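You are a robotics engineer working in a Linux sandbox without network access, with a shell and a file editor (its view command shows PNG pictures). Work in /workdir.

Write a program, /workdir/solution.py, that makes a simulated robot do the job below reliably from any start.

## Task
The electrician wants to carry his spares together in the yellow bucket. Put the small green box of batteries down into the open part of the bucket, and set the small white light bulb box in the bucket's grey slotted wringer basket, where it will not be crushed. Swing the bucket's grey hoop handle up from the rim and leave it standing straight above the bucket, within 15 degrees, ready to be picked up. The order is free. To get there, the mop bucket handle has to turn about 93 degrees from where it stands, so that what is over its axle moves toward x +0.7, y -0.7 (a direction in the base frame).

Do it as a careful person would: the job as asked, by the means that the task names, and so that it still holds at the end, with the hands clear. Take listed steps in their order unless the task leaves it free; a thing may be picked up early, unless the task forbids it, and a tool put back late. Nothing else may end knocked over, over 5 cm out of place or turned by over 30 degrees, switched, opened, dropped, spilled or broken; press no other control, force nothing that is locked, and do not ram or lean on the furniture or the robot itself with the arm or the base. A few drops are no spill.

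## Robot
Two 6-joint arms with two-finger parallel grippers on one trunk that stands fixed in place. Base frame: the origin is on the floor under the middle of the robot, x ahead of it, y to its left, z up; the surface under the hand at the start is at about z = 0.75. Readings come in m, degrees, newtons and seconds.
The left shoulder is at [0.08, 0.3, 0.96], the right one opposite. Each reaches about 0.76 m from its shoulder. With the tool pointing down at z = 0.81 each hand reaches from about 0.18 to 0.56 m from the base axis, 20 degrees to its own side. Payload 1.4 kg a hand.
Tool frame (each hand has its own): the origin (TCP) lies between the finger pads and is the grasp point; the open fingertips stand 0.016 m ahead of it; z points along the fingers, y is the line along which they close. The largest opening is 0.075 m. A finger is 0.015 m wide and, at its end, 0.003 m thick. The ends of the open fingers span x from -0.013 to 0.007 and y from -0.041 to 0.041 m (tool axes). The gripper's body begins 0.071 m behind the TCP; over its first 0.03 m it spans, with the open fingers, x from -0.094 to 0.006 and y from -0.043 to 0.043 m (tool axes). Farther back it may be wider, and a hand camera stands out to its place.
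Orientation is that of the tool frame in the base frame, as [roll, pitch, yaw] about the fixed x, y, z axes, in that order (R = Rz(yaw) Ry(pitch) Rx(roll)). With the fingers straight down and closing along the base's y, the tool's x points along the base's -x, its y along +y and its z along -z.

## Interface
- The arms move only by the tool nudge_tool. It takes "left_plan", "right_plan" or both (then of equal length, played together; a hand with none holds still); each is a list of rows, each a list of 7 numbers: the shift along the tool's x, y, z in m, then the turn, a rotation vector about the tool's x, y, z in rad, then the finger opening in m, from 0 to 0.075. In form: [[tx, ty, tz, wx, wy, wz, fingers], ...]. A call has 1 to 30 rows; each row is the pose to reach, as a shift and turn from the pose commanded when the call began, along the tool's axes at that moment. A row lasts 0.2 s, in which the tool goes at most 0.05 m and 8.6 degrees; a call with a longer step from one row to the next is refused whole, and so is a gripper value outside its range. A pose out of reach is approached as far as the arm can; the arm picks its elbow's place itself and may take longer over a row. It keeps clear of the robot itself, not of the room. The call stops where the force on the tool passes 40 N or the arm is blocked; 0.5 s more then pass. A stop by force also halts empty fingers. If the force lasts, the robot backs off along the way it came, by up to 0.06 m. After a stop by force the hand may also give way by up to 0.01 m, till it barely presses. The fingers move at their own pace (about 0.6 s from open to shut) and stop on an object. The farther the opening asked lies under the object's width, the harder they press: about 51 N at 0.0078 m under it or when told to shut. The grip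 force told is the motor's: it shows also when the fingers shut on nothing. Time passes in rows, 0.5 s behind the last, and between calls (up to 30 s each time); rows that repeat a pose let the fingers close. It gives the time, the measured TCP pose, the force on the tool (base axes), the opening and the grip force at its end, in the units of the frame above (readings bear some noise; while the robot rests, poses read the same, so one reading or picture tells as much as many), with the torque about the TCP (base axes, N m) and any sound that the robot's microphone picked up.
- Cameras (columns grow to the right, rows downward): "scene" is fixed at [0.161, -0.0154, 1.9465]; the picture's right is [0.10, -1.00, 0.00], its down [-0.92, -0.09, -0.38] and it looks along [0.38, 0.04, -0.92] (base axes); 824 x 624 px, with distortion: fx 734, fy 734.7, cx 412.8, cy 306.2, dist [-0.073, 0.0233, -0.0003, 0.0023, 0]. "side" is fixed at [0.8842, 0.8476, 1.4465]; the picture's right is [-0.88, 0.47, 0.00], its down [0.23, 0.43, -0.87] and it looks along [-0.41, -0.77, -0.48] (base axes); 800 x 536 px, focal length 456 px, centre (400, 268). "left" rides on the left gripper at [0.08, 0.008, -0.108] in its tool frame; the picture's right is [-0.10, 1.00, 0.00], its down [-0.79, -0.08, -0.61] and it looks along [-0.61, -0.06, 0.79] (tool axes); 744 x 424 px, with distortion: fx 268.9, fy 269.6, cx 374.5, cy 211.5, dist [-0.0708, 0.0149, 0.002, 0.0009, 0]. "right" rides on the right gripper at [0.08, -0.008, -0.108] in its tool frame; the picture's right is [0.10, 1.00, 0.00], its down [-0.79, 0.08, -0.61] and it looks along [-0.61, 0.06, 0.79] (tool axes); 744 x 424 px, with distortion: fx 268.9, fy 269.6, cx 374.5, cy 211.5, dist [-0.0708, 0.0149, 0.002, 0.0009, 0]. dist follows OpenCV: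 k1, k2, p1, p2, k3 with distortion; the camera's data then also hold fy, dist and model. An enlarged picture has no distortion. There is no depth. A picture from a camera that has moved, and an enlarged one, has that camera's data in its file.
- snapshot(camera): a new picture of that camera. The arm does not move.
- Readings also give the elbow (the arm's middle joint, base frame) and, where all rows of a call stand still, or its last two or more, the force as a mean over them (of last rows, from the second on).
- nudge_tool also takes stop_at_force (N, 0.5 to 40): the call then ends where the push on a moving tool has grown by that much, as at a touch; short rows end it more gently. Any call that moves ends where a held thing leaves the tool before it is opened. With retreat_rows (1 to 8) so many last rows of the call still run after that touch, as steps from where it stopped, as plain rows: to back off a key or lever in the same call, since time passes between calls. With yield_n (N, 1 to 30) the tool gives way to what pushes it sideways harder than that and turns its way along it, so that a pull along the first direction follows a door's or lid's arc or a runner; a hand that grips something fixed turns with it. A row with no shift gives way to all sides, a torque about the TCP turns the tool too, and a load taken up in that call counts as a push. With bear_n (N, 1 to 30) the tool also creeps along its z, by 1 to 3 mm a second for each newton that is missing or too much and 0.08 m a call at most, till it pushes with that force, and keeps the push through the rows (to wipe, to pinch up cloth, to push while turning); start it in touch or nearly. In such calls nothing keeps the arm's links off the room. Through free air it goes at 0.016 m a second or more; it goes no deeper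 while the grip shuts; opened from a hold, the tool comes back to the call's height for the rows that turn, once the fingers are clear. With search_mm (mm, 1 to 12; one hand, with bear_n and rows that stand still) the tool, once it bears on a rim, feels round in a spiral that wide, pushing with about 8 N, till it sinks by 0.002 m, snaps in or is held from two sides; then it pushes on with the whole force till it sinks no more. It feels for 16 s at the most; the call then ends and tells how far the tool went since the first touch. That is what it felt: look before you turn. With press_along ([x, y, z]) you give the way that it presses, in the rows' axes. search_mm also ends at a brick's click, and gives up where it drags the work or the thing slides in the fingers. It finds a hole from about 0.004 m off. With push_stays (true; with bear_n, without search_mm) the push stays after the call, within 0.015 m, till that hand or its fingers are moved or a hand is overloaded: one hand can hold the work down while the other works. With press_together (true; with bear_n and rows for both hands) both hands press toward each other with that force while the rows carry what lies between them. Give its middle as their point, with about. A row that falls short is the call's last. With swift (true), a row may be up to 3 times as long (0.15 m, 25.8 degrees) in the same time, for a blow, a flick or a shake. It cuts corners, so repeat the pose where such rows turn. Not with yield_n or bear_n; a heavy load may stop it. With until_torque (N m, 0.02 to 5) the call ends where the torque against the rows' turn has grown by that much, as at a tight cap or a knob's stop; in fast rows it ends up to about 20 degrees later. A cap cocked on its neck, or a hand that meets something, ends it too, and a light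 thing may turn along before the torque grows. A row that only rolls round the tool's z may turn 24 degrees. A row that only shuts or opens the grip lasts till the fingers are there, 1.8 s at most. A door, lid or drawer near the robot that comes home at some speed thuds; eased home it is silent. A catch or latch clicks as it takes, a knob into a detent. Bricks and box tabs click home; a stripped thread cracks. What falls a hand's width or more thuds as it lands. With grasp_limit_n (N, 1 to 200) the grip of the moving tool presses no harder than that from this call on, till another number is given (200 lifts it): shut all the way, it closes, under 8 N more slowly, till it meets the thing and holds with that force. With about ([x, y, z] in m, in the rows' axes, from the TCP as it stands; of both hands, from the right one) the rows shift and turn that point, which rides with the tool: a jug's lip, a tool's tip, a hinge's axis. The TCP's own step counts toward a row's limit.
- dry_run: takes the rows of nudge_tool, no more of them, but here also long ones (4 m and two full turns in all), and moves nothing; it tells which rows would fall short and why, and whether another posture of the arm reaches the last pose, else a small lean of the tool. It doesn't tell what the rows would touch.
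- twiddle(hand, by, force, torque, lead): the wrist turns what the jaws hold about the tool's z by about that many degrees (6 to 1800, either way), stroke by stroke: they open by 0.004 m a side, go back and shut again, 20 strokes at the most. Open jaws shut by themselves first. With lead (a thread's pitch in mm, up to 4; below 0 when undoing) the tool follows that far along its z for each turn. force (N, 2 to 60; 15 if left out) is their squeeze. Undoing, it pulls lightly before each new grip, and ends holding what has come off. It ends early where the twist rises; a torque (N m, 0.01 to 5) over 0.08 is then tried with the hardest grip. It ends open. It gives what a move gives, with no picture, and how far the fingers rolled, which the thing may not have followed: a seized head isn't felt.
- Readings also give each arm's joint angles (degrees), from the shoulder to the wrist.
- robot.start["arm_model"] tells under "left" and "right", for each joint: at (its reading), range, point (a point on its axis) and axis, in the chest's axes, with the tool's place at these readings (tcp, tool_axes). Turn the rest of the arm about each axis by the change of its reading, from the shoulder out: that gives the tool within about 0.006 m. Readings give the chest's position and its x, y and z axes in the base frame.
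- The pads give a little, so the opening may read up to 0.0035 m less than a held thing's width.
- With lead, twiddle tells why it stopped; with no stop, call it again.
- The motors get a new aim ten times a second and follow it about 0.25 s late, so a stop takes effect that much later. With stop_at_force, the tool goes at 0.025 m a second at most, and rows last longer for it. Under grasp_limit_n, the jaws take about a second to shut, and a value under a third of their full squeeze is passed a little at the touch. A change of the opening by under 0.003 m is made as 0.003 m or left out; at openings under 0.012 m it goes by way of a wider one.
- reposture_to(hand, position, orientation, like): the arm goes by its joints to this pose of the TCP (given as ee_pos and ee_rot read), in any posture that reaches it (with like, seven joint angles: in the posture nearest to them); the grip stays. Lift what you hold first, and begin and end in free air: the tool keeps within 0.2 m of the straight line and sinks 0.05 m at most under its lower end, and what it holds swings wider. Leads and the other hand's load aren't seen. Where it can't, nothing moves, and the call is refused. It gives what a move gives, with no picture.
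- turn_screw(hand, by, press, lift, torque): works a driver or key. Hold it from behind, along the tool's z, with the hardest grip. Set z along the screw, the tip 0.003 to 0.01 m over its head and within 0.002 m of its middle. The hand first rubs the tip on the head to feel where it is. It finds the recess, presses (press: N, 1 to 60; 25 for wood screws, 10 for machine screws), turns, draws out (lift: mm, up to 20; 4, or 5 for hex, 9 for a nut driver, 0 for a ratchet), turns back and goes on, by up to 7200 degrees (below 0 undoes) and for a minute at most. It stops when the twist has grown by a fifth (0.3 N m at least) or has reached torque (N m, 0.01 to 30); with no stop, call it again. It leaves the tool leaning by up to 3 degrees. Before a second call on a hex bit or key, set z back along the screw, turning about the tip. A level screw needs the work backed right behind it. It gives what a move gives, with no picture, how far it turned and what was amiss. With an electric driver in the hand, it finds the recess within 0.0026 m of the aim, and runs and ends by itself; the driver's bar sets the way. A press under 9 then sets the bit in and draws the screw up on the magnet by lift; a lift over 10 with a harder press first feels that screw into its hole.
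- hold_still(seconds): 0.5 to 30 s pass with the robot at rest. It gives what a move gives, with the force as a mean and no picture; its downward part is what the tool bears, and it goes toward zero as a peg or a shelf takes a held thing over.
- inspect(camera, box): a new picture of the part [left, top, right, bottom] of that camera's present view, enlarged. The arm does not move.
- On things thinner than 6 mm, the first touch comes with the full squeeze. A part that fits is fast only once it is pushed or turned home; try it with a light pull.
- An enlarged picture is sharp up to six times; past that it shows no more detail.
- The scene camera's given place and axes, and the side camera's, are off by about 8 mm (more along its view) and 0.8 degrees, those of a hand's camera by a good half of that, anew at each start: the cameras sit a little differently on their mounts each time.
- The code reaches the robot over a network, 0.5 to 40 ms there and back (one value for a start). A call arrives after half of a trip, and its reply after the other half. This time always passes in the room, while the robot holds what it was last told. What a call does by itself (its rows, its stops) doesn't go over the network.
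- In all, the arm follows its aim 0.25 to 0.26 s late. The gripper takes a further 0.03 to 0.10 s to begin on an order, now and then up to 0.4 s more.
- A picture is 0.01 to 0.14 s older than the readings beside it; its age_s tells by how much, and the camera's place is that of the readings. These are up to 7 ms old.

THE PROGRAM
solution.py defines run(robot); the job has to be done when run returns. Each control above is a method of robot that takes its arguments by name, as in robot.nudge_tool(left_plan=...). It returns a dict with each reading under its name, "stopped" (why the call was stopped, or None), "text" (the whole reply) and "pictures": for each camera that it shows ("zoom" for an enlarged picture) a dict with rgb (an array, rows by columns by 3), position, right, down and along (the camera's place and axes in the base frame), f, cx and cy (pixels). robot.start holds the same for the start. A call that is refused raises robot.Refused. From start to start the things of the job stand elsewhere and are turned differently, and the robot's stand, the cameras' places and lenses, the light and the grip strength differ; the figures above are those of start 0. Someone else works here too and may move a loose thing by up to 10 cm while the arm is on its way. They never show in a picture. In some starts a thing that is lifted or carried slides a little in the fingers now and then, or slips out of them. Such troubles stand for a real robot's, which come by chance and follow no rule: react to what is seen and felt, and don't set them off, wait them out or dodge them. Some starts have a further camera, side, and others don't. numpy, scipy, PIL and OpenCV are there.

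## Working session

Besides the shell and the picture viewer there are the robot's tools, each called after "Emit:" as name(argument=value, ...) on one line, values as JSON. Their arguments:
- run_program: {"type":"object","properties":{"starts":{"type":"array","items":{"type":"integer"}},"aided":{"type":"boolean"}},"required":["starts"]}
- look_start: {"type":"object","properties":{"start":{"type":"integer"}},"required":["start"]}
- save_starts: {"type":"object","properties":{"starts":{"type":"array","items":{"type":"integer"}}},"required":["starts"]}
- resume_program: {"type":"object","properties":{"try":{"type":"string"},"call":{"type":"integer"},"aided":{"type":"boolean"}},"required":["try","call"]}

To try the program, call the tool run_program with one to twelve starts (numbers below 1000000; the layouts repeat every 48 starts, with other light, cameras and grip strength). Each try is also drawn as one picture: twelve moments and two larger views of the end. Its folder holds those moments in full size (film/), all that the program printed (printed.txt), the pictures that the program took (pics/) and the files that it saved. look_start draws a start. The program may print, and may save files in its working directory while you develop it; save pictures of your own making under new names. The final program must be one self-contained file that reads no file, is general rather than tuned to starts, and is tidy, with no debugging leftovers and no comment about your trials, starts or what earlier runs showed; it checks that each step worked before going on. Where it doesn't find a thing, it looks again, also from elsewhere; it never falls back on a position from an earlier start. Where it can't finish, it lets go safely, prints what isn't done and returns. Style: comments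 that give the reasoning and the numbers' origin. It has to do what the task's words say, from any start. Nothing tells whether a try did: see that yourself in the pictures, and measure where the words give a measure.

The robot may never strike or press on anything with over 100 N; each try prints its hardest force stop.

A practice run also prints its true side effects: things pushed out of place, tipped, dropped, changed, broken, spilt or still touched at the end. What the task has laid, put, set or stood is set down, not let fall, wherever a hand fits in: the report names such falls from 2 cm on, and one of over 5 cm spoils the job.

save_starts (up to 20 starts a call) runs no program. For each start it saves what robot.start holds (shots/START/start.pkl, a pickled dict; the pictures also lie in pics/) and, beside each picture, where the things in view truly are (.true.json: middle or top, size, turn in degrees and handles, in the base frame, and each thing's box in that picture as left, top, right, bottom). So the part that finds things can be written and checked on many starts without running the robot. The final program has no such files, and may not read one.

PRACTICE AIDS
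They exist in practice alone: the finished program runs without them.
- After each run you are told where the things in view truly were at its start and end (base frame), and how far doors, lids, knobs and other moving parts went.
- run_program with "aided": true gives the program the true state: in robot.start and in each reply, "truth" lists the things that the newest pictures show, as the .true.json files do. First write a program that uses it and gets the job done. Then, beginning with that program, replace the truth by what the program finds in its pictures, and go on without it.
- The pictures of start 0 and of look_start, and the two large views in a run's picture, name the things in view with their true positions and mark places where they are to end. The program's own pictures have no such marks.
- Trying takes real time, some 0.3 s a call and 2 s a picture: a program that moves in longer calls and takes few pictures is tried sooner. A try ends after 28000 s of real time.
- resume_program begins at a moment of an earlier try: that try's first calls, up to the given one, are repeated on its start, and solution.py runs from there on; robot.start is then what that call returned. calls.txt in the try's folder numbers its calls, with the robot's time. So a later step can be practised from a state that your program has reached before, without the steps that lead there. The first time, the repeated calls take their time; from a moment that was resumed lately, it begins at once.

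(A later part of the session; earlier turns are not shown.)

```bash
cd /workdir/dev; cat src/a_base.py src/d_boxes.py src/e_body.py
```

```text
"""Puts the electrician's two boxes into the mop bucket and stands its hoop upright.

The right arm stands the bulb box in the basket. The gripper fits down the open part only one way round,
so the left arm swings the bucket by its lip, lowers the battery box to its floor, and swings it back.
Then it raises the hoop. Things are found by fitting their known shapes to the edges in the pictures; the
same fits calibrate the cameras and the arms. Each step is checked, and begun again if it has not worked.
"""
from itertools import chain, islice, permutations, product

import cv2
import numpy as np
from scipy.linalg import block_diag
from scipy.optimize import minimize
from scipy.spatial import cKDTree
from scipy.spatial.transform import Rotation

# ---------------------------------------------------------------- geometry
# Poses are 4x4 matrices; lengths are in m and angles in degrees.

UP = np.array([0.0, 0.0, 1.0])
TABLE = 0.75  # height of the table top, as the task gives it
OPEN = 0.075  # the gripper's largest opening


def pose(position=(0, 0, 0), rotation=np.eye(3)):
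    out = np.eye(4)
    out[:3, :3], out[:3, 3] = rotation, position
    return out


def shift(x=0.0, y=0.0, z=0.0):
    return pose((x, y, z))


def turn(axis, degrees):
    """A turn about an axis; an array of angles gives an array of turns."""
    i, j = {"x": (1, 2), "y": (2, 0), "z": (0, 1)}[axis]
    c, s = np.cos(np.radians(degrees)), np.sin(np.radians(degrees))
    out = np.eye(4) + np.zeros(np.shape(degrees) + (4, 4))
    out[..., i, i], out[..., i, j], out[..., j, i], out[..., j, j] = c, -s, s, c
    return out


def nudged(step):
    """The pose of a shift (m) and a rotation vector (rad)."""
    return pose(step[:3], Rotation.from_rotvec(step[3:]).as_matrix())


def step_of(a):
    return np.r_[a[:3, 3], Rotation.from_matrix(a[:3, :3]).as_rotvec()]


def inverse(a):
    return pose(-a[:3, :3].T @ a[:3, 3], a[:3, :3].T)


def apply(a, points):
    """Points moved by a pose, or by each of an array of poses."""
    return np.asarray(points) @ np.swapaxes(a[..., :3, :3], -1, -2) + (a[:3, 3] if a.ndim == 2 else a[..., None, :3, 3])


def unit(v):
    return v / (np.linalg.norm(v, axis=-1, keepdims=True) + 1e-12)


def heading(v):
    return np.degrees(np.arctan2(v[1], v[0]))


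def wrap(degrees, period=360):
    return (degrees + period / 2) % period - period / 2


def standing(place):
    """The pose of a thing at place = (x, y, yaw); its z is the base frame's."""
    return shift(place[0], place[1]) @ turn("z", place[2])


def place_of(a):
    return np.r_[a[:2, 3], heading(a[:3, 0])]


def pointing(position, azimuth, tilt, roll=0.0):
    """A tool pose whose fingers lean by tilt from straight down toward azimuth.

    With no roll they close horizontally, and the hand's camera is on their lower side.
    """
    return pose(position) @ turn("z", azimuth) @ turn("y", 180 - tilt) @ turn("z", roll)


def apart(a, b):
    """The distance and the angle between two poses."""
    cosine = ((a[:3, :3] * b[:3, :3]).sum() - 1) / 2
    return np.linalg.norm(a[:3, 3] - b[:3, 3]), np.degrees(np.arccos(np.clip(cosine, -1, 1)))


def ramp(x, low, high):
    return np.clip((x - low) / (high - low), 0, 1)


def cheapest(options):
    """The second of the pair (cost, thing) whose cost is least, or None."""
    return min(options, key=lambda option: option[0], default=(0, None))[1]


# ---------------------------------------------------------------- the two boxes

def green(colour):
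    r, g, b = np.moveaxis(np.log(colour + 6), -1, 0)
    return ramp(g - r, -0.02, 0.1) * ramp(g - b, 0.15, 0.3)


def blue(colour):
    r, _, b = np.moveaxis(np.log(colour + 6), -1, 0)
    return ramp(b - r, 0.0, 0.25)


def pale(colour):
    """White card, also in the warm shade: brighter than the floor and less brown than the table."""
    r, _, b = np.moveaxis(np.log(colour + 6), -1, 0)
    return ramp(b, 3.3, 3.9) * ramp(r - b, 0.6, 0.25) * ramp(r - b, -0.2, 0.0)


class Box:
    """A carton: a cuboid round its own middle, with a main colour and perhaps a blue band under its top.

    It is taken with the tool leaning by one of tilts, best by tilt, and held with force N. Each of the
    holds, best first, tells how far the TCP is from the box's near end and from its top.
    """

    def __init__(self, name, size, colour, band, weight, force, tilt, tilts, holds):
        self.name, self.size, self.colour, self.band = name, np.array(size), colour, band
        self.weight, self.force, self.tilt, self.tilts, self.holds = weight, force, tilt, tilts, holds
        # The ways it may rest, with their odds: it may have fallen over, but more likely it stands.
        rests = [(1.0, np.eye(4)), (0.85, turn("x", 90))] + [(0.85, turn("y", -90))] * (not band)
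        self.rests = [(odds, shift(z=np.abs(rest[2, :3]) @ self.size / 2) @ rest) for odds, rest in rests]
        self.normals = np.vstack([np.eye(3), -np.eye(3)])
        sides = [(i, j) for i in range(6) for j in range(i) if (i - j) % 3]
        steps = np.linspace(-0.82, 0.82, 8)[:, None]
        # Points along the twelve edges, with the two sides that meet there.
        self.sides = np.repeat(sides, 8, 0)
        along = np.cross(self.normals[self.sides[:, 0]], self.normals[self.sides[:, 1]])
        self.along, self.points = along, (self.normals[self.sides].sum(1) + along * np.tile(steps, (12, 1))) * self.size / 2
        # Nine spots on each side, and three on the band of each upright side.
        grid = np.array([(a, b) for a in (-0.6, 0, 0.6) for b in (-0.6, 0, 0.6)])
        self.spots = np.vstack([np.insert(grid, k % 3, self.normals[k].sum(), 1) for k in range(6)]) * self.size / 2
        self.spot_side = np.arange(6).repeat(9)
        self.on_band = (self.spot_side % 3 != 2) & (self.spots[:, 2] > 0.01) & band
        self.spots[self.on_band, 2] = self.size[2] / 2 - 0.005

    def seen(self, picture, views):
        """For many poses: how squarely each side is seen, and the edge points' pixels, normals and weights."""
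        turned, middle = views[:, :3, :3].transpose(0, 2, 1), views[:, None, :3, 3]
        facing = -(self.normals @ turned * unit(self.normals * self.size / 2 @ turned + middle)).sum(2)
        uv, ahead = (picture.project((self.points + d * self.along) @ turned + middle) for d in (0, 0.004))
        normal = unit(ahead - uv)[..., ::-1] * [1, -1]
        length = np.linalg.norm(ahead - uv, axis=2) * np.abs(self.along @ self.size)
        pair = facing[:, self.sides]
        # An edge between two visible sides shows only by shading, so it counts less than the outline.
        weight = length * (pair.max(2) > 0) * np.where(pair.min(2) > 0, 0.4, 1.0)
        return facing, uv, normal, weight

    def outline(self, picture, view):
        _, uv, normal, weight = (a[0] for a in self.seen(picture, view[None]))
        keep = (weight > 0.15 * weight.max()) & picture.shows(uv)
        return self.points[keep], normal[keep], np.zeros(keep.sum(), bool)

    def likeness(self, picture, views, blur):
        """From 0 to 1, how well the picture shows the box at each of the poses."""
        facing, uv, normal, weight = self.seen(picture, views)
        shown = picture.shows(uv)
        weight = weight / weight.sum(1, keepdims=True).clip(1e-9)
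        near = lambda at: 1 / (1 + (picture.plain.distance(at, normal) / blur) ** 2)
        # Print and slots have edges everywhere: an edge counts less when there are more just outside it.
        outward = normal * np.sign((normal * (uv - uv.mean(1, keepdims=True))).sum(2, keepdims=True))
        outside = uv + (2.5 * blur + 2) * outward
        edges = (weight * np.where(shown, near(uv) * (1 - 0.5 * near(outside)), 0.35)).sum(1)
        spots = picture.project(self.spots @ views[:, :3, :3].transpose(0, 2, 1) + views[:, None, :3, 3])
        colours, area = sample(picture.colour, spots), facing[:, self.spot_side].clip(0) * picture.shows(spots)
        inside = (self.colour(colours) * area * ~self.on_band).sum(1) / ((area * ~self.on_band).sum(1) + 0.5)
        around = (weight * self.colour(sample(picture.colour, outside))).sum(1)
        band = (blue(colours) * area * self.on_band).sum(1) / ((area * self.on_band).sum(1) + 0.5)
        return edges * (0.3 + 0.7 * ramp(inside, 0, 0.6)) * (1 - 0.4 * around) * (1 + 0.3 * band)

    def candidates(self, picture, camera, near, radius, floor=TABLE):
        """The likeliest poses of the box on a floor within radius of the point near, as (likeness, pose)."""
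        found = []
        for odds, rest in self.rests:
            found += [(odds * likeness, at)
                      for likeness, at in self.resting(picture, camera, near, radius, shift(z=floor) @ rest)]
            if found and max(likeness for likeness, _ in found) > SURE:
                break
        return sorted(found, key=lambda item: -item[0])

    def resting(self, picture, camera, near, radius, rest):
        """The likeliest poses that come from the pose rest by sliding and turning: from a grid, then refined."""
        base, rng = inverse(camera), np.random.default_rng(0)

        def poses(places):
            out = turn("z", places[:, 2])
            out[:, :2, 3] = places[:, :2]
            return out @ rest

        grid = near[:2] + np.mgrid[-radius:radius:0.008, -radius:radius:0.008].reshape(2, -1).T
        middles = apply(base, np.insert(grid, 2, rest[2, 3], 1))
        uv = picture.project(middles)
        tint = cv2.blur(self.colour(picture.colour), (7, 7))
        keep = picture.shows(uv) & (middles[:, 2] > 0.05) & (np.linalg.norm(grid - near[:2], axis=1) < radius)
        keep &= sample(tint, uv) > 0.15
        if not keep.any():
            return []
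        pixel = np.median(np.linalg.norm(middles[keep], axis=1)) / picture.focal[0]
        period = 180 if not self.band else 90 if rest[2, 2] > 0.5 else 360
        places = np.array([(x, y, yaw) for x, y in grid[keep] for yaw in range(0, period, 15)])
        merit = np.concatenate([self.likeness(picture, base @ poses(part), max(2, 0.004 / pixel))
                                for part in np.array_split(places, len(places) // 2000 + 1)])
        found = []
        for _ in range(8):
            if merit.max() <= 0:
                break
            best = places[merit.argmax()]
            alike = np.abs(wrap(places[:, 2] - best[2], period)) < 40
            merit[alike & (np.linalg.norm(places[:, :2] - best[:2], axis=1) < 0.02)] = 0
            for scatter in (1.0, 0.5, 0.2):
                trials = np.vstack([best, best + scatter * rng.normal(size=(150, 3)) * [0.004, 0.004, 6]])
                likeness = self.likeness(picture, base @ poses(trials), max(1.2, 0.002 / pixel))
                best = trials[likeness.argmax()]
            found.append((likeness.max(), standing(best) @ rest))
        return found

    def close_up(self, picture, camera, believed, floor=TABLE):
        """The box's pose in a hand's picture, at or near the believed one, or None.

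        Its height is left free, since the camera's is a little off.
        """
        spread = np.diag([0.006, 0.006, 0.004, 0.01, 0.01, 0.08]) ** 2

        def fitted(at):
            place, rest = pose(at[:3, 3]), pose(rotation=at[:3, :3])
            _, step, _ = fit(self, picture, lambda x: inverse(camera) @ place @ nudged(x) @ rest, np.zeros(6), spread)
            at = place @ nudged(step) @ rest
            return self.likeness(picture, (inverse(camera) @ at)[None], 2.0)[0], at

        fits = [fitted(believed)]
        if fits[0][0] < SURE:  # someone may have moved it by 0.1 m
            fits += [fitted(at) for _, at in self.candidates(picture, camera, believed[:3, 3], 0.12, floor)[:3]]
        return cheapest((-likeness, at) for likeness, at in fits if likeness > LIKE)

    def in_hand(self, picture, mount, believed):
        """The held box's pose in the tool frame: between the pads it may have slid, and turned a little."""
        spread = np.diag([0.005, 0.001, 0.005, 0.015, 0.035, 0.015]) ** 2
        _, step, _ = fit(self, picture, lambda x: inverse(mount) @ nudged(x) @ believed, np.zeros(6), spread, 3)
        poses = np.array([believed, nudged(step) @ believed])
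        before, after = self.likeness(picture, inverse(mount) @ poses, 2.0)
        return poses[int(after > max(before, LIKE))]

    def settled(self, at):
        """The pose to which the box falls back, on its lower end, when it is let go at a leaning pose."""
        k = np.abs(at[2, :3]).argmax()
        axis = at[:3, k] * np.sign(at[2, k])
        righted = Rotation.align_vectors([UP], [axis])[0].as_matrix()
        return pose(at[:3, 3] + (UP - axis) * self.size[k] / 2, righted @ at[:3, :3])

    def surface(self, at, margin=0.0):
        return apply(at, block(-self.size / 2 - margin, self.size / 2 + margin, 0.03))


LIKE, SURE = 0.42, 0.65  # the boxes reach a likeness of 0.45 to 0.8, other things seldom 0.4 and never 0.55
# The battery box is taken flat and near its end, so that it is reached far out and hangs steeply under the hand in the
# bucket. Flatter than 66 degrees, the hand's camera would meet the table. Its weight is what the arm's sag shows.
BATTERY = Box("battery box", (0.08, 0.04, 0.06), green, band=False, weight=3.5, force=20, tilt=60, tilts=range(50, 71, 2),
              holds=((0.012, 0.026), (0.012, 0.018), (0.018, 0.018), (0.014, 0.010)))
# The bulb box is light and must not be crushed. At this tilt the arm can stand it upright in the basket.
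BULB = Box("bulb box", (0.05, 0.05, 0.1), pale, band=True, weight=0.4, force=10, tilt=36, tilts=range(0, 67, 4),
           holds=((0.018, 0.018), (0.018, 0.010), (0.010, 0.012)))


# ---------------------------------------------------------------- the arm's build
# Joints q are the six that move, from the shoulder out; side is +1 for the left arm and -1 for
# the right. Lengths and ranges are those of robot.start["arm_model"].

UPPER_ARM, FOREARM, WRIST, HAND = 0.264, (-0.06, 0, 0.245), 0.0739, (0.044, 0, 0.1665)
# The ranges less a few degrees. The elbow is straight at 14 degrees, where the arm cannot be steered,
# and from 164 degrees on the hand may meet the upper arm.
LOW, HIGH = np.array([-80, -85, 22, -86, 5, -115]), np.array([80, 115, 165, 86, 175, 115])


def shoulder(side):
    return np.array([0.06, 0.3 * side, 0.96])


def links(q, side):
    """The frames of the forearm's end, the wrist and the tool, for joints q or an array of them."""
    q = np.moveaxis(q, -1, 0)
    forearm = (pose(shoulder(side)) @ turn("z", -side * q[0]) @ shift(x=0.02) @ turn("y", q[1])
               @ shift(z=UPPER_ARM) @ turn("y", q[2]) @ pose(FOREARM))
    wrist = forearm @ turn("y", q[3]) @ shift(z=WRIST)
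    return forearm, wrist, wrist @ turn("x", side * (90 - q[4])) @ turn("z", -side * q[5]) @ pose(HAND)


def forward(q, side):
    return links(q, side)[2]


def joints_for(tool, side):
    """The joints that give a tool pose; if it is too far, those of the straight arm."""
    wrist = apply(tool, np.negative(HAND)) - shoulder(side)
    swing = heading(wrist)
    m = (turn("z", -swing) @ tool)[:3, :3]
    pitch = np.arctan2(m[0, 2], m[2, 2]) % (2 * np.pi)
    out, up = np.hypot(*wrist[:2]) - 0.02 - WRIST * np.sin(pitch), wrist[2] - WRIST * np.cos(pitch)
    lower = np.linalg.norm(FOREARM)
    bend = np.arccos(np.clip((out ** 2 + up ** 2 - UPPER_ARM ** 2 - lower ** 2) / (2 * UPPER_ARM * lower), -1, 1))
    q2 = np.arctan2(out, up) - np.arctan2(lower * np.sin(bend), UPPER_ARM + lower * np.cos(bend))
    q3 = bend - np.arctan2(FOREARM[0], FOREARM[2])
    return np.degrees([-side * np.radians(swing), q2, q3, pitch - q2 - q3,
                       np.pi / 2 + side * np.arcsin(m[1, 2].clip(-1, 1)), -side * np.arctan2(m[1, 0], m[1, 1])])


def leeway(q):
    """Degrees from the nearest end of a joint's range; below zero if out of reach."""
    return np.minimum(q - LOW, HIGH - q).min(-1)


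def within_range(q):
    """Joints in their ranges. If the elbow has to bend more, its neighbours keep the hand's way and lean."""
    short = max(0, LOW[2] - q[2])
    return np.clip(q + short * np.array([0, -0.49, 1, -0.51, 0, 0]), LOW, HIGH)


def block(low, high, spacing):
    """Points on the surface of a box."""
    axes = [np.linspace(a, b, int(np.ceil((b - a) / spacing)) + 1) for a, b in zip(low, high)]
    points = np.array(list(product(*axes)))
    return points[((points == points.min(0)) | (points == points.max(0))).any(1)]


def tube(radius, low, high):
    """Points on a tube along z."""
    t = np.radians(np.arange(0, 360, 36))
    heights = np.linspace(low, high, int((high - low) / 0.02) + 1)
    return np.vstack([np.stack([radius * np.cos(t), radius * np.sin(t), z + 0 * t], 1) for z in heights])


# The task gives the fingertips and the gripper's plate; the rest is measured from pictures of the arm.
FINGER = np.array([(x, thick, z) for z, back, thick in ((0.016, -0.013, 0.003), (-0.018, -0.044, 0.009),
                                                        (-0.057, -0.094, 0.024)) for x in (back, 0.007)])
PALM = np.vstack([block((-0.094, -0.044, -0.09), (0.006, 0.044, -0.071), 0.03),
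                  block((-0.094, -0.015, -0.115), (-0.07, 0.015, -0.1), 0.05),
                  tube(0.029, -0.197, -0.09) + [-0.044, 0, 0]])
CAMERA = np.vstack([apply(shift(0.0885, 0.008, -0.119) @ turn("y", -37.7), block([-0.011] * 3, [0.011] * 3, 0.03)),
                    block((0, 0, -0.128), (0.075, 0.009, -0.12), 0.015)])
MOTORS = np.vstack([apply(turn("y", 90), tube(0.029, -0.088, -0.03)),
                    block((-0.088, -0.016, -0.045), (-0.03, 0.016, -0.044), 0.05),
                    apply(shift(z=-WRIST) @ turn("x", 90), tube(0.034, -0.045, 0.045))])
SLEEVE = block((-0.01, -0.03, -0.18), (0.028, 0.03, -0.03), 0.03)


def hand_points(side, opening):
    """Points on the hand in the tool frame; with no opening given, without the fingers."""
    fingers = [] if opening is None else [(FINGER + [0, opening / 2, 0]) * [1, sign, 1] for sign in (-1, 1)]
    return np.vstack([PALM, CAMERA * [1, side, 1], *fingers])


def body(q, side, hand):
    """Where the forearm, the wrist and the points hand of the tool frame are at joints q."""
    return np.concatenate([apply(frame, points) for frame, points in zip(links(q, side), (SLEEVE, MOTORS, hand))], -2)


def own_gap(points, side):
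    """How far points are from the shoulder's motor and the beam under it, as dry_run maps them."""
    x, y, z = np.moveaxis(points - shoulder(side), -1, 0)
    return np.minimum(np.sqrt(x ** 2 + y ** 2 + z.clip(0) ** 2) - 0.075, beyond_corner(x - 0.075, z + 0.06))


def told_mount(side):
    """A hand camera's pose in its tool frame, as the task gives it."""
    along = unit(np.array([-0.6092, -0.06 * side, 0.7908]))
    down = unit(np.cross(along, [-0.098 * side, 0.995, 0]))
    return pose((0.08, 0.008 * side, -0.108), np.stack([np.cross(down, along), down, along], 1))


class Fingers:
    """The outline of the open fingers as their own camera sees it: a target to calibrate that camera."""
    # Chains of corners, measured from many hand pictures: (x, distance outside the pad, z) in the
    # tool frame. The first chains belong to the finger away from the camera's side, the others to the near one.
    FAR = ([(.0058, .003, .016), (.0062, .0075, -.0121), (.0066, .0246, -.054), (.0067, .0246, -.0618)],
           [(.004, 0, .016), (-.0076, 0, .015), (-.0454, 0, -.0397)],
           [(.0006, -.0017, -.0711), (-.0009, -.0326, -.0703)])
    NEAR = ([(.0051, .0031, .016), (.006, .0073, -.0114), (.0053, .0237, -.0491), (.0039, .0249, -.0651)],
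            [(-.0078, 0, .0158), (-.0411, 0, -.0378)],
            [(.0069, -.032, -.064), (.0069, -.013, -.0641)])

    def __init__(self, side):
        chains = [(np.array(corners) + [0, OPEN / 2, 0]) * [1, sign * side, 1]
                  for sign, group in ((-1, self.FAR), (1, self.NEAR)) for corners in group]
        start, along = np.vstack([c[:-1] for c in chains]), np.vstack([np.diff(c, axis=0) for c in chains])
        self.along = along.repeat(8, 0)
        self.points = start.repeat(8, 0) + self.along * np.tile(np.linspace(0.12, 0.88, 8), len(start))[:, None]

    def outline(self, picture, view):
        here, ahead = (picture.project(apply(view, self.points + d * self.along)) for d in (0, 0.01))
        return self.points, unit(ahead - here)[:, ::-1] * [1, -1], np.zeros(len(here), bool)


def calibrated_mount(picture, side):
    """The camera's true pose in its tool frame, from a picture of the open fingers."""
    told = told_mount(side)
    spread = np.diag([0.003, 0.003, 0.006, 0.005, 0.005, 0.005]) ** 2  # a good half of the fixed cameras' error
    share, step, _ = fit(Fingers(side), picture, lambda x: inverse(told @ nudged(x)), np.zeros(6), spread, tries=3)
    return told @ nudged(step) if share > 0.5 else told


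def hide_hand(picture, mount, opening):
    """Marks the part of a hand's picture that its own fingers and palm cover."""
    finger = np.array([(.009, -.002, .019), (.009, .006, .019), (.009, .028, -.05), (.009, .028, -.075),
                       (-.012, -.002, .019), (-.09, -.002, -.06), (.009, -.002, -.075)]) + [0, opening / 2, 0]
    palm = [(.009, -.06, -.06), (.009, .06, -.06), (.02, .06, -.11), (.02, -.06, -.11)]
    for part in (finger, finger * [1, -1, 1], palm):
        picture.hide(apply(inverse(mount), part))
```

```bash
cd /workdir/dev; cat src/f_plan.py
```

```text
# ---------------------------------------------------------------- planning

OVER_ALL = 1.17  # at this height of the TCP, a box in the hand passes over the basket's rim, the highest thing about


def blend(count, fine):
    """The matrix that interpolates count rows to a path with fine steps from each to the next."""
    at = np.linspace(0, count - 1, (count - 1) * fine + 1)
    return (1 - np.abs(at[:, None] - np.arange(count))).clip(0)


def optimised(guess, cost, fine=1, stiffness=0.0):
    """The rows of joints near guess for which the cost along their path, and its length, are least.

    cost gives one value for each pose of the path, whatever the other poses are.
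    """
    scale = np.array([1.0, 1.5, 3, 3, 2, 4])  # degrees that move the hand about alike
    probes = np.vstack([np.zeros(6), 0.01 * np.diag(scale)])[:, None]
    between = blend(len(guess), fine)

    def value_and_slope(flat):
        x = flat.reshape(-1, 6)
        values = cost(between @ x * scale + probes) / fine
        strides = np.diff(x, axis=0)
        pull = np.diff(np.pad(strides, ((1, 1), (0, 0))), axis=0)
        slope = between.T @ (values[1:] - values[0]).T / 0.01 - 2 * stiffness * pull
        return values[0].sum() + stiffness * (strides ** 2).sum(), slope.ravel()

    # Ten degrees of the elbow's range and four of the others' stay free for sag and friction.
    low, high = (LOW + [4, 4, 10, 4, 4, 4]) / scale, (HIGH - 4) / scale
    start = np.clip(guess / scale, low, high)
    bounds = np.stack([np.maximum(start - 9, low).ravel(), np.minimum(start + 9, high).ravel()], 1)
    found = minimize(value_and_slope, start.ravel(), jac=True, method="L-BFGS-B", bounds=bounds, options={"maxiter": 80})
    return found.x.reshape(-1, 6) * scale


def least(lengths):
    """The minimum, rounded off over a millimetre so that it has a slope everywhere."""
    lowest = lengths.min(-1)
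    return lowest - 0.001 * np.log(np.exp((lowest[..., None] - lengths) / 0.001).sum(-1))


class Berth:
    """A place in the bucket's frame for the middle of a box's lower end, on a floor.

    The box may be off by give (x, y) and lean by lean degrees at little cost. The fingers open by slack to let go.
    """

    def __init__(self, spot, give, lean, slack, inside):
        self.spot, self.give, self.lean, self.slack, self.inside = np.array(spot), give, lean, slack, inside


# The middle of the basket's floor.
IN_BASKET = Berth((BASKET, 0, BASKET_FLOOR), give=(0.01, 0.01), lean=0, slack=0.016, inside=False)
# The middle of the open part, as near as the hand gets. The battery box comes down on its end, and from
# a lean of 37 degrees on it would topple.
IN_OPEN_PART = Berth((0.09, 0, BUCKET_FLOOR), give=(0.01, 0.025), lean=24, slack=0.007, inside=True)


def descent(arm, berth, guess):
    """A path of joints near the tool poses guess that lowers the arm's box to a berth, and its least clearance.

    Arm and box keep as far from the bucket as they can.
    """
    side, scene, load = arm.side, arm.scene, arm.box.surface(arm.load)
    hand, into = np.vstack([hand_points(side, arm.width + berth.slack), load]), inverse(scene.bucket)
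    heights = np.linspace(1.07, berth.spot[2], 5 * len(guess) - 4)
    upward = (guess[-1] @ arm.load)[2, :3]
    k = np.abs(upward).argmax()

    def cost(q):
        points = apply(into, body(q, side, hand))
        gap, lowest = least(bucket_gap(points, scene.hoop, berth.inside)), least(points[..., -len(load):, 2])
        total = ((0.03 - gap).clip(0) / 0.008) ** 3 + ((lowest - heights) / 0.004) ** 2
        end = into @ forward(q[..., -1, :], side) @ arm.load
        foot = end[..., :2, 3] - np.sign(upward[k]) * arm.box.size[k] / 2 * end[..., :2, k]
        askew = (np.linalg.norm(end[..., :2, k], axis=-1) - np.sin(np.radians(berth.lean))).clip(0)
        total[..., -1] += 5 * ((((foot - berth.spot[:2]) / berth.give) ** 2).sum(-1) + (askew / 0.07) ** 2)
        return total

    path = optimised(nearest(scene.bucket @ guess, side), cost, fine=5, stiffness=0.1)
    points = apply(into, body(blend(len(path), 10) @ path, side, hand))
    return path, bucket_gap(points, scene.hoop, berth.inside).min()


def nearest(tools, side):
    """The joints that come nearest to each of the tool poses, with 0.1 m of the hand's axes counted in."""
    return optimised(np.array([joints_for(tool, side) for tool in tools]),
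                     lambda q: (((forward(q, side) - tools)[..., :3, :] * [10, 10, 10, 100]) ** 2).sum((-1, -2)))


def above(q, side):
    """Joints that hold the tool high over its place at q, drawn in and leaned no more than its reach asks."""
    tool = forward(q, side)
    out = turn("z", heading(tool[:3, 3] - shoulder(side)))
    options = []
    for back, lean in product((0.02, 0.06, 0.1, 0.14, 0.18), range(0, 61, 10)):
        place = shift(*tool[:2, 3], OVER_ALL) @ out @ shift(x=-back) @ turn("y", -lean) @ inverse(out)
        raised = joints_for(place @ pose(rotation=tool[:3, :3]), side)
        options.append((100 * back + lean / 3 + 5 * max(0, 10 - leeway(raised)), raised))
    return cheapest(options)


def clear(q, side, hand, scene, gap):
    """Whether the arm keeps off the table and the robot, and by gap off the bucket, at all the rows of joints q."""
    points = body(q, side, hand)
    return (points[..., 2].min() > TABLE + 0.005 and own_gap(points, side).min() > 0.012
            and bucket_gap(apply(inverse(scene.bucket), points), scene.hoop).min() > gap)


def drawn_back(tool, up, back):
    return shift(z=up) @ tool @ shift(z=-back)


def first_feasible(options, side, scene, opening, gap=0.012):
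    """Of the options (cost, tool poses), the cheapest poses that the arm reaches and that are clear; or None."""
    hand = hand_points(side, opening)
    for _, tools in sorted(options, key=lambda option: option[0]):
        q = np.array([joints_for(tool, side) for tool in tools])
        if leeway(q).min() > 5 and clear(q, side, hand, scene, gap):
            return tools
    return None


def view_of_box(at, side, scene):
    """A tool pose from which the hand's camera sees a box at pose at, beyond the fingertips; or None."""
    middle = at[:3, 3]
    options = [(abs(aside) + abs(tilt - 45) + 300 * far,
                [pointing(middle, heading(middle - shoulder(side)) + aside, tilt) @ shift(z=-far)])
               for aside, tilt, far in product((0, -20, 20, -40, 40), range(5, 66, 10), (0.15, 0.25, 0.35, 0.45))]
    return (first_feasible(options, side, scene, OPEN, gap=0.03) or [None])[0]


def view_of_bucket(side, scene, aside, roll):
    """A tool pose from which the hand's camera looks into the bucket from about 0.35 m; or None."""
    middle = apply(scene.bucket, (0, 0, 1.0))
    options = [(tilt, [pointing(middle, heading(middle - shoulder(side)) + aside, tilt, roll) @ shift(0.017, 0, -0.238)])
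               for tilt in range(40, 71, 5)]
    return (first_feasible(options, side, scene, OPEN) or [None])[0]


def grasp_of_box(box, at, side, scene, gap=0.012, firm=True):
    """Tool poses (before, around) to take a box at pose at by its near upper end; or None.

    The fingers square up a box that they take a little askew. If the hold need not be firm enough to carry
    it, they may come in as far askew as their opening lets them, and catch just the end's farther corner.
    """
    upright = np.abs(at[2, :3]).argmax()
    radial = heading(at[:3, 3] - shoulder(side))
    holds, most = (box.holds, 15) if firm else ([*box.holds, (0.005, 0.018), (0.005, 0.004)], 48)
    options = []
    for (across, along), sign in product(permutations({0, 1, 2} - {upright}), (1, -1)):
        way, width = heading(sign * at[:3, along]), box.size[across]
        end = standing((*at[:2, 3], way)) @ shift(-box.size[along] / 2, 0, at[2, 3] + box.size[upright] / 2)
        for (rank, (inset, depth)), skew in product(enumerate(holds), range(-most, most + 1, 3)):
            # The fingertips stand 0.018 m beyond the TCP: they pass that corner by bite, and enclose span of the box.
            sin, cos = np.sin(np.radians(abs(skew))), np.cos(np.radians(skew))
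            bite = inset + 0.018 - width / 2 * sin
            span, aside = (width + bite * sin) / cos, abs(wrap(way + skew - radial))
            if bite < 0.008 or span > OPEN - 0.007 or aside > 100:
                continue
            place = apply(end @ turn("z", skew), (inset, np.sign(skew) * (width * cos - span) / 2, -depth))
            for tilt in box.tilts:
                tool = pointing(place, way + skew, tilt)
                cost = abs(tilt - box.tilt) / 8 + (skew / 10) ** 2 + 2 * rank + aside / 30
                # Close to the shoulder there is no room behind the hand, so it comes from above.
                options += [(cost, [drawn_back(tool, 0.015, 0.07), tool]), (cost + 0.3, [drawn_back(tool, 0.06, 0.01), tool])]
    return first_feasible(options, side, scene, OPEN, gap)


def twist_of_box(box, at, side, scene):
    """Tool poses that catch a box at pose at and turn it on the table, its length toward the shoulder; or None.

    A box near the end of the arm's reach is also drawn nearer: by little and partly toward
    the bucket, since the table's edge may be close.
    """
    grasp = grasp_of_box(box, at, side, scene, firm=False)
    if grasp is None:
        return None
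    middle = at[:3, 3]
    out, from_bucket = ((middle - place) * [1, 1, 0] for place in (shoulder(side), scene.bucket[:3, 3]))
    nearer = -unit(unit(out) + unit(from_bucket)) * np.clip(np.linalg.norm(out) - 0.705, 0, 0.03)
    aside = wrap(heading(grasp[1][:3, 2]) - heading(out))
    options = [(-share, grasp + [pose(middle + t * nearer) @ turn("z", -t * aside) @ pose(-middle) @ grasp[1]
                                 for t in np.linspace(0, share, 6)[1:]]) for share in (1.0, 0.7)]
    return first_feasible(options, side, scene, OPEN)


def squared_up(at, tool):
    """The pose in the tool frame of a box that stood at pose at, once the shutting fingers have squared it up."""
    load = inverse(tool) @ at
    across = load[:3, np.abs(load[1, :3]).argmax()]
    load = nudged(np.r_[0, 0, 0, np.cross(across * np.sign(across[1]), (0, 1, 0))]) @ load
    load[1, 3] = 0
    return load


def standing_on_table(box, load, spot, side, scene):
    """The tool pose that stands a box, held at pose load, level on the table at spot, as the hand took it."""
    # Of the box's axes in the plane of the fingers, the one that points most nearly up with the tool at its usual tilt.
    up = pointing((0, 0, 0), 0, box.tilt)[2, :3] @ load[:3, :3]
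    upright = np.abs(up).argmax()
    x, _, z = load[:3, upright] * np.sign(up[upright])
    tilt, radial = np.degrees(np.arctan2(-x, -z)), heading(spot - shoulder(side))
    options = []
    for aside, flatter in product((-10, -5, 0), range(-20, 21, 2)):
        tool = pointing((0, 0, 0), radial + side * aside, tilt + flatter)
        points = box.surface(tool @ load)
        tool = shift(*(spot[:2] - (tool @ load)[:2, 3]), TABLE - points[:, 2].min()) @ tool
        options.append((abs(flatter) + aside / 10, [tool]))
    return (first_feasible(options, side, scene, OPEN) or cheapest(options))[0]


def turning_push(box, at, side, scene):
    """Tool poses (before, beside, way) that push a crosswise box at pose at round toward the line of reach; or None.

    One open finger reaches 0.012 m round the near corner of the box's nearer end, and pushes on that end with
    its pad, which grips where its back would slip. The arc is that of a box which slides on its four corners.
    """
    upright = np.abs(at[2, :3]).argmax()
    across, along = sorted({0, 1, 2} - {upright}, key=lambda k: box.size[k])
    radial = heading(at[:3, 3] - shoulder(side))
    askew = wrap(heading(at[:3, along]) - radial, 180)
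    if abs(askew) < 45:
        return None
    sense = -np.sign(askew)
    frame, pivot = standing((*at[:2, 3], radial + askew)), shift(0.037, 0.065 * sense)
    touch = shift(-box.size[along] / 2, -sense * (box.size[across] / 2 - 0.012), at[2, 3] + box.size[upright] / 2)
    angles = sense * np.linspace(0, np.clip(abs(askew) - 40, 25, 40), 5)
    tips = np.array([frame @ touch @ shift(x=-0.014), *(frame @ pivot @ turn("z", angles) @ inverse(pivot) @ touch)])
    options = []
    # The hand is skew to the box's length, at most so far that the other finger stays clear of its side.
    # It pushes as low as its camera can go over the table, and turns with the box as far as the arm lets it.
    for depth, tilt, skew, share in product((0.022, 0.016, 0.01), range(54, 71, 2), range(40, 71, 5), (1, 0.5, 0)):
        tools = [pointing(tip[:3, 3] - depth * UP, radial + askew + sense * skew + share * angle, tilt)
                 @ shift(0.008, -sense * OPEN / 2, -0.016) for tip, angle in zip(tips, [0, *angles])]
        options.append((abs(skew - 60) / 5 + 2 * (1 - share) + abs(tilt - 60) / 8 - 200 * depth,
                        [drawn_back(tools[0], 0.015, 0.06), *tools]))
    return first_feasible(options, side, scene, OPEN)


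# The way down the open part, for the left arm and a bucket turned to it: the TCP in the bucket's frame, and
# azimuth, tilt and roll of the tool. It was found by maximising the clearance between the models above: the
# gripper's plate passes between basket and wall, then the hand turns in under the basket. It is refined in each run.
WAY_DOWN = np.array([pointing(row[:3], *row[3:]) for row in (
    (0.121, -0.005, 1.138, 222, 41, -47), (0.124, -0.003, 1.115, 222, 37, -48), (0.122, 0.000, 1.090, 220, 33, -50),
    (0.115, 0.004, 1.066, 216, 29, -54), (0.107, 0.009, 1.041, 211, 26, -60), (0.100, 0.016, 1.015, 204, 23, -67),
    (0.078, 0.036, 0.990, 190, 22, -79), (0.073, 0.046, 0.963, 173, 23, -96), (0.058, 0.049, 0.933, 160, 27, -113),
    (0.048, 0.057, 0.904, 144, 27, -152), (0.041, 0.059, 0.873, 138, 25, -167), (0.037, 0.055, 0.848, 137, 23, -170),
    (0.038, 0.040, 0.830, 145, 18, -161))])
OVER_LIP = (0.03, 0.025)  # so far up and back from a pinch of the lip, the fingertips are 0.02 m clear of it
PIVOT = -0.037  # x in the bucket's frame of the point about which it turns when it is dragged sideways by its open end


def working_place(place):
    """The place to which the bucket is swung so that the left arm can reach down its open part.

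    That way is widest with the bucket's x 140 degrees from the line of reach, and at most 0.575 m away.
    """
    pivot, middle = apply(standing(place), (PIVOT, 0, 0))[:2], place[:2]
    for _ in range(4):
        yaw = heading(middle - shoulder(1)[:2]) + 140
        ahead = turn("z", yaw)[:2, 0]
        far = np.linalg.norm(pivot - PIVOT * ahead - shoulder(1)[:2])
        middle = pivot + (np.clip(1.2 * (far - 0.575), 0, 0.05) - PIVOT) * ahead
    return np.r_[middle, place[2] + wrap(yaw - place[2])]


def turned_to_left_arm(place):
    """Whether the way down the open part is still about 6 mm wide with the bucket at this place."""
    reach = place[:2] - shoulder(1)[:2]
    return abs(wrap(place[2] - heading(reach) - 141)) < 7 and np.linalg.norm(reach) < 0.625


def at_place(place, goal, distance, angle):
    return np.linalg.norm((place - goal)[:2]) < distance and abs(wrap(place[2] - goal[2])) < angle


def swing_route(start, goal):
    """Poses of the bucket from one place to another. It slides mostly while it is turned out, with room ahead."""
    first, last = (apply(standing(place), (PIVOT, 0, 0)) for place in (start, goal))
    turned = goal[2] - start[2]
    return np.array([pose(first + (last - first) * (t ** 3 if turned > 0 else 1 - (1 - t) ** 3))
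                     @ turn("z", start[2] + t * turned) @ shift(x=-PIVOT) for t in np.linspace(0, 1, 9)])


def lip_pinch(route, side, hoop, height):
    """The tool pose in the bucket's frame that pinches the lip of the open end at a height, all along a route; or None."""
    options = []
    for normal, tilt in product(range(0, 41, 3), range(50, 79, 3)):
        # The fingers lie along the lip where it faces that way.
        a, b = LIP[:2] - 0.0035
        t = np.arctan(b / a * np.tan(np.radians(normal)))
        pinch = pointing((a * np.cos(t), b * np.sin(t), height), normal - 90, tilt)
        tools = np.concatenate([route @ pinch, drawn_back(route[[0, -1]] @ pinch, *OVER_LIP)])
        free = leeway(np.array([joints_for(tool, side) for tool in tools])).min()
        if free > 2 and bucket_gap(apply(pinch, hand_points(side, None)), hoop).min() > 0.008:
            options.append((3 * max(0, 12 - free) + abs(normal - 15) / 5 + abs(tilt - 60) / 2, pinch))
    return cheapest(options)


def along_hoop(scene, side, first, last, radius, opening=0.0):
    """Tool poses that lead the lower fingertip round the hoop's axle, at radius, from one angle to another.

    The fingers lie over and under the hoop's top, and point at the axle as far as the arm's reach lets them.
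    """
    angles = np.linspace(first, last, int(abs(first - last) / 8) + 2)
    tops = [apply(hoop_frame(angle), (0, radius, 0)) for angle in angles]
    options = [(steepest, [scene.bucket @ pointing(top, -90, np.clip(angle, steepest, 88), -90) @ shift(0, -opening / 2, -0.016)
                           for top, angle in zip(tops, angles)]) for steepest in range(60, 89, 4)]
    return cheapest((cost + 5 * max(0, 12 - min(leeway(joints_for(tool, side)) for tool in tools)), tools)
                    for cost, tools in options)
```

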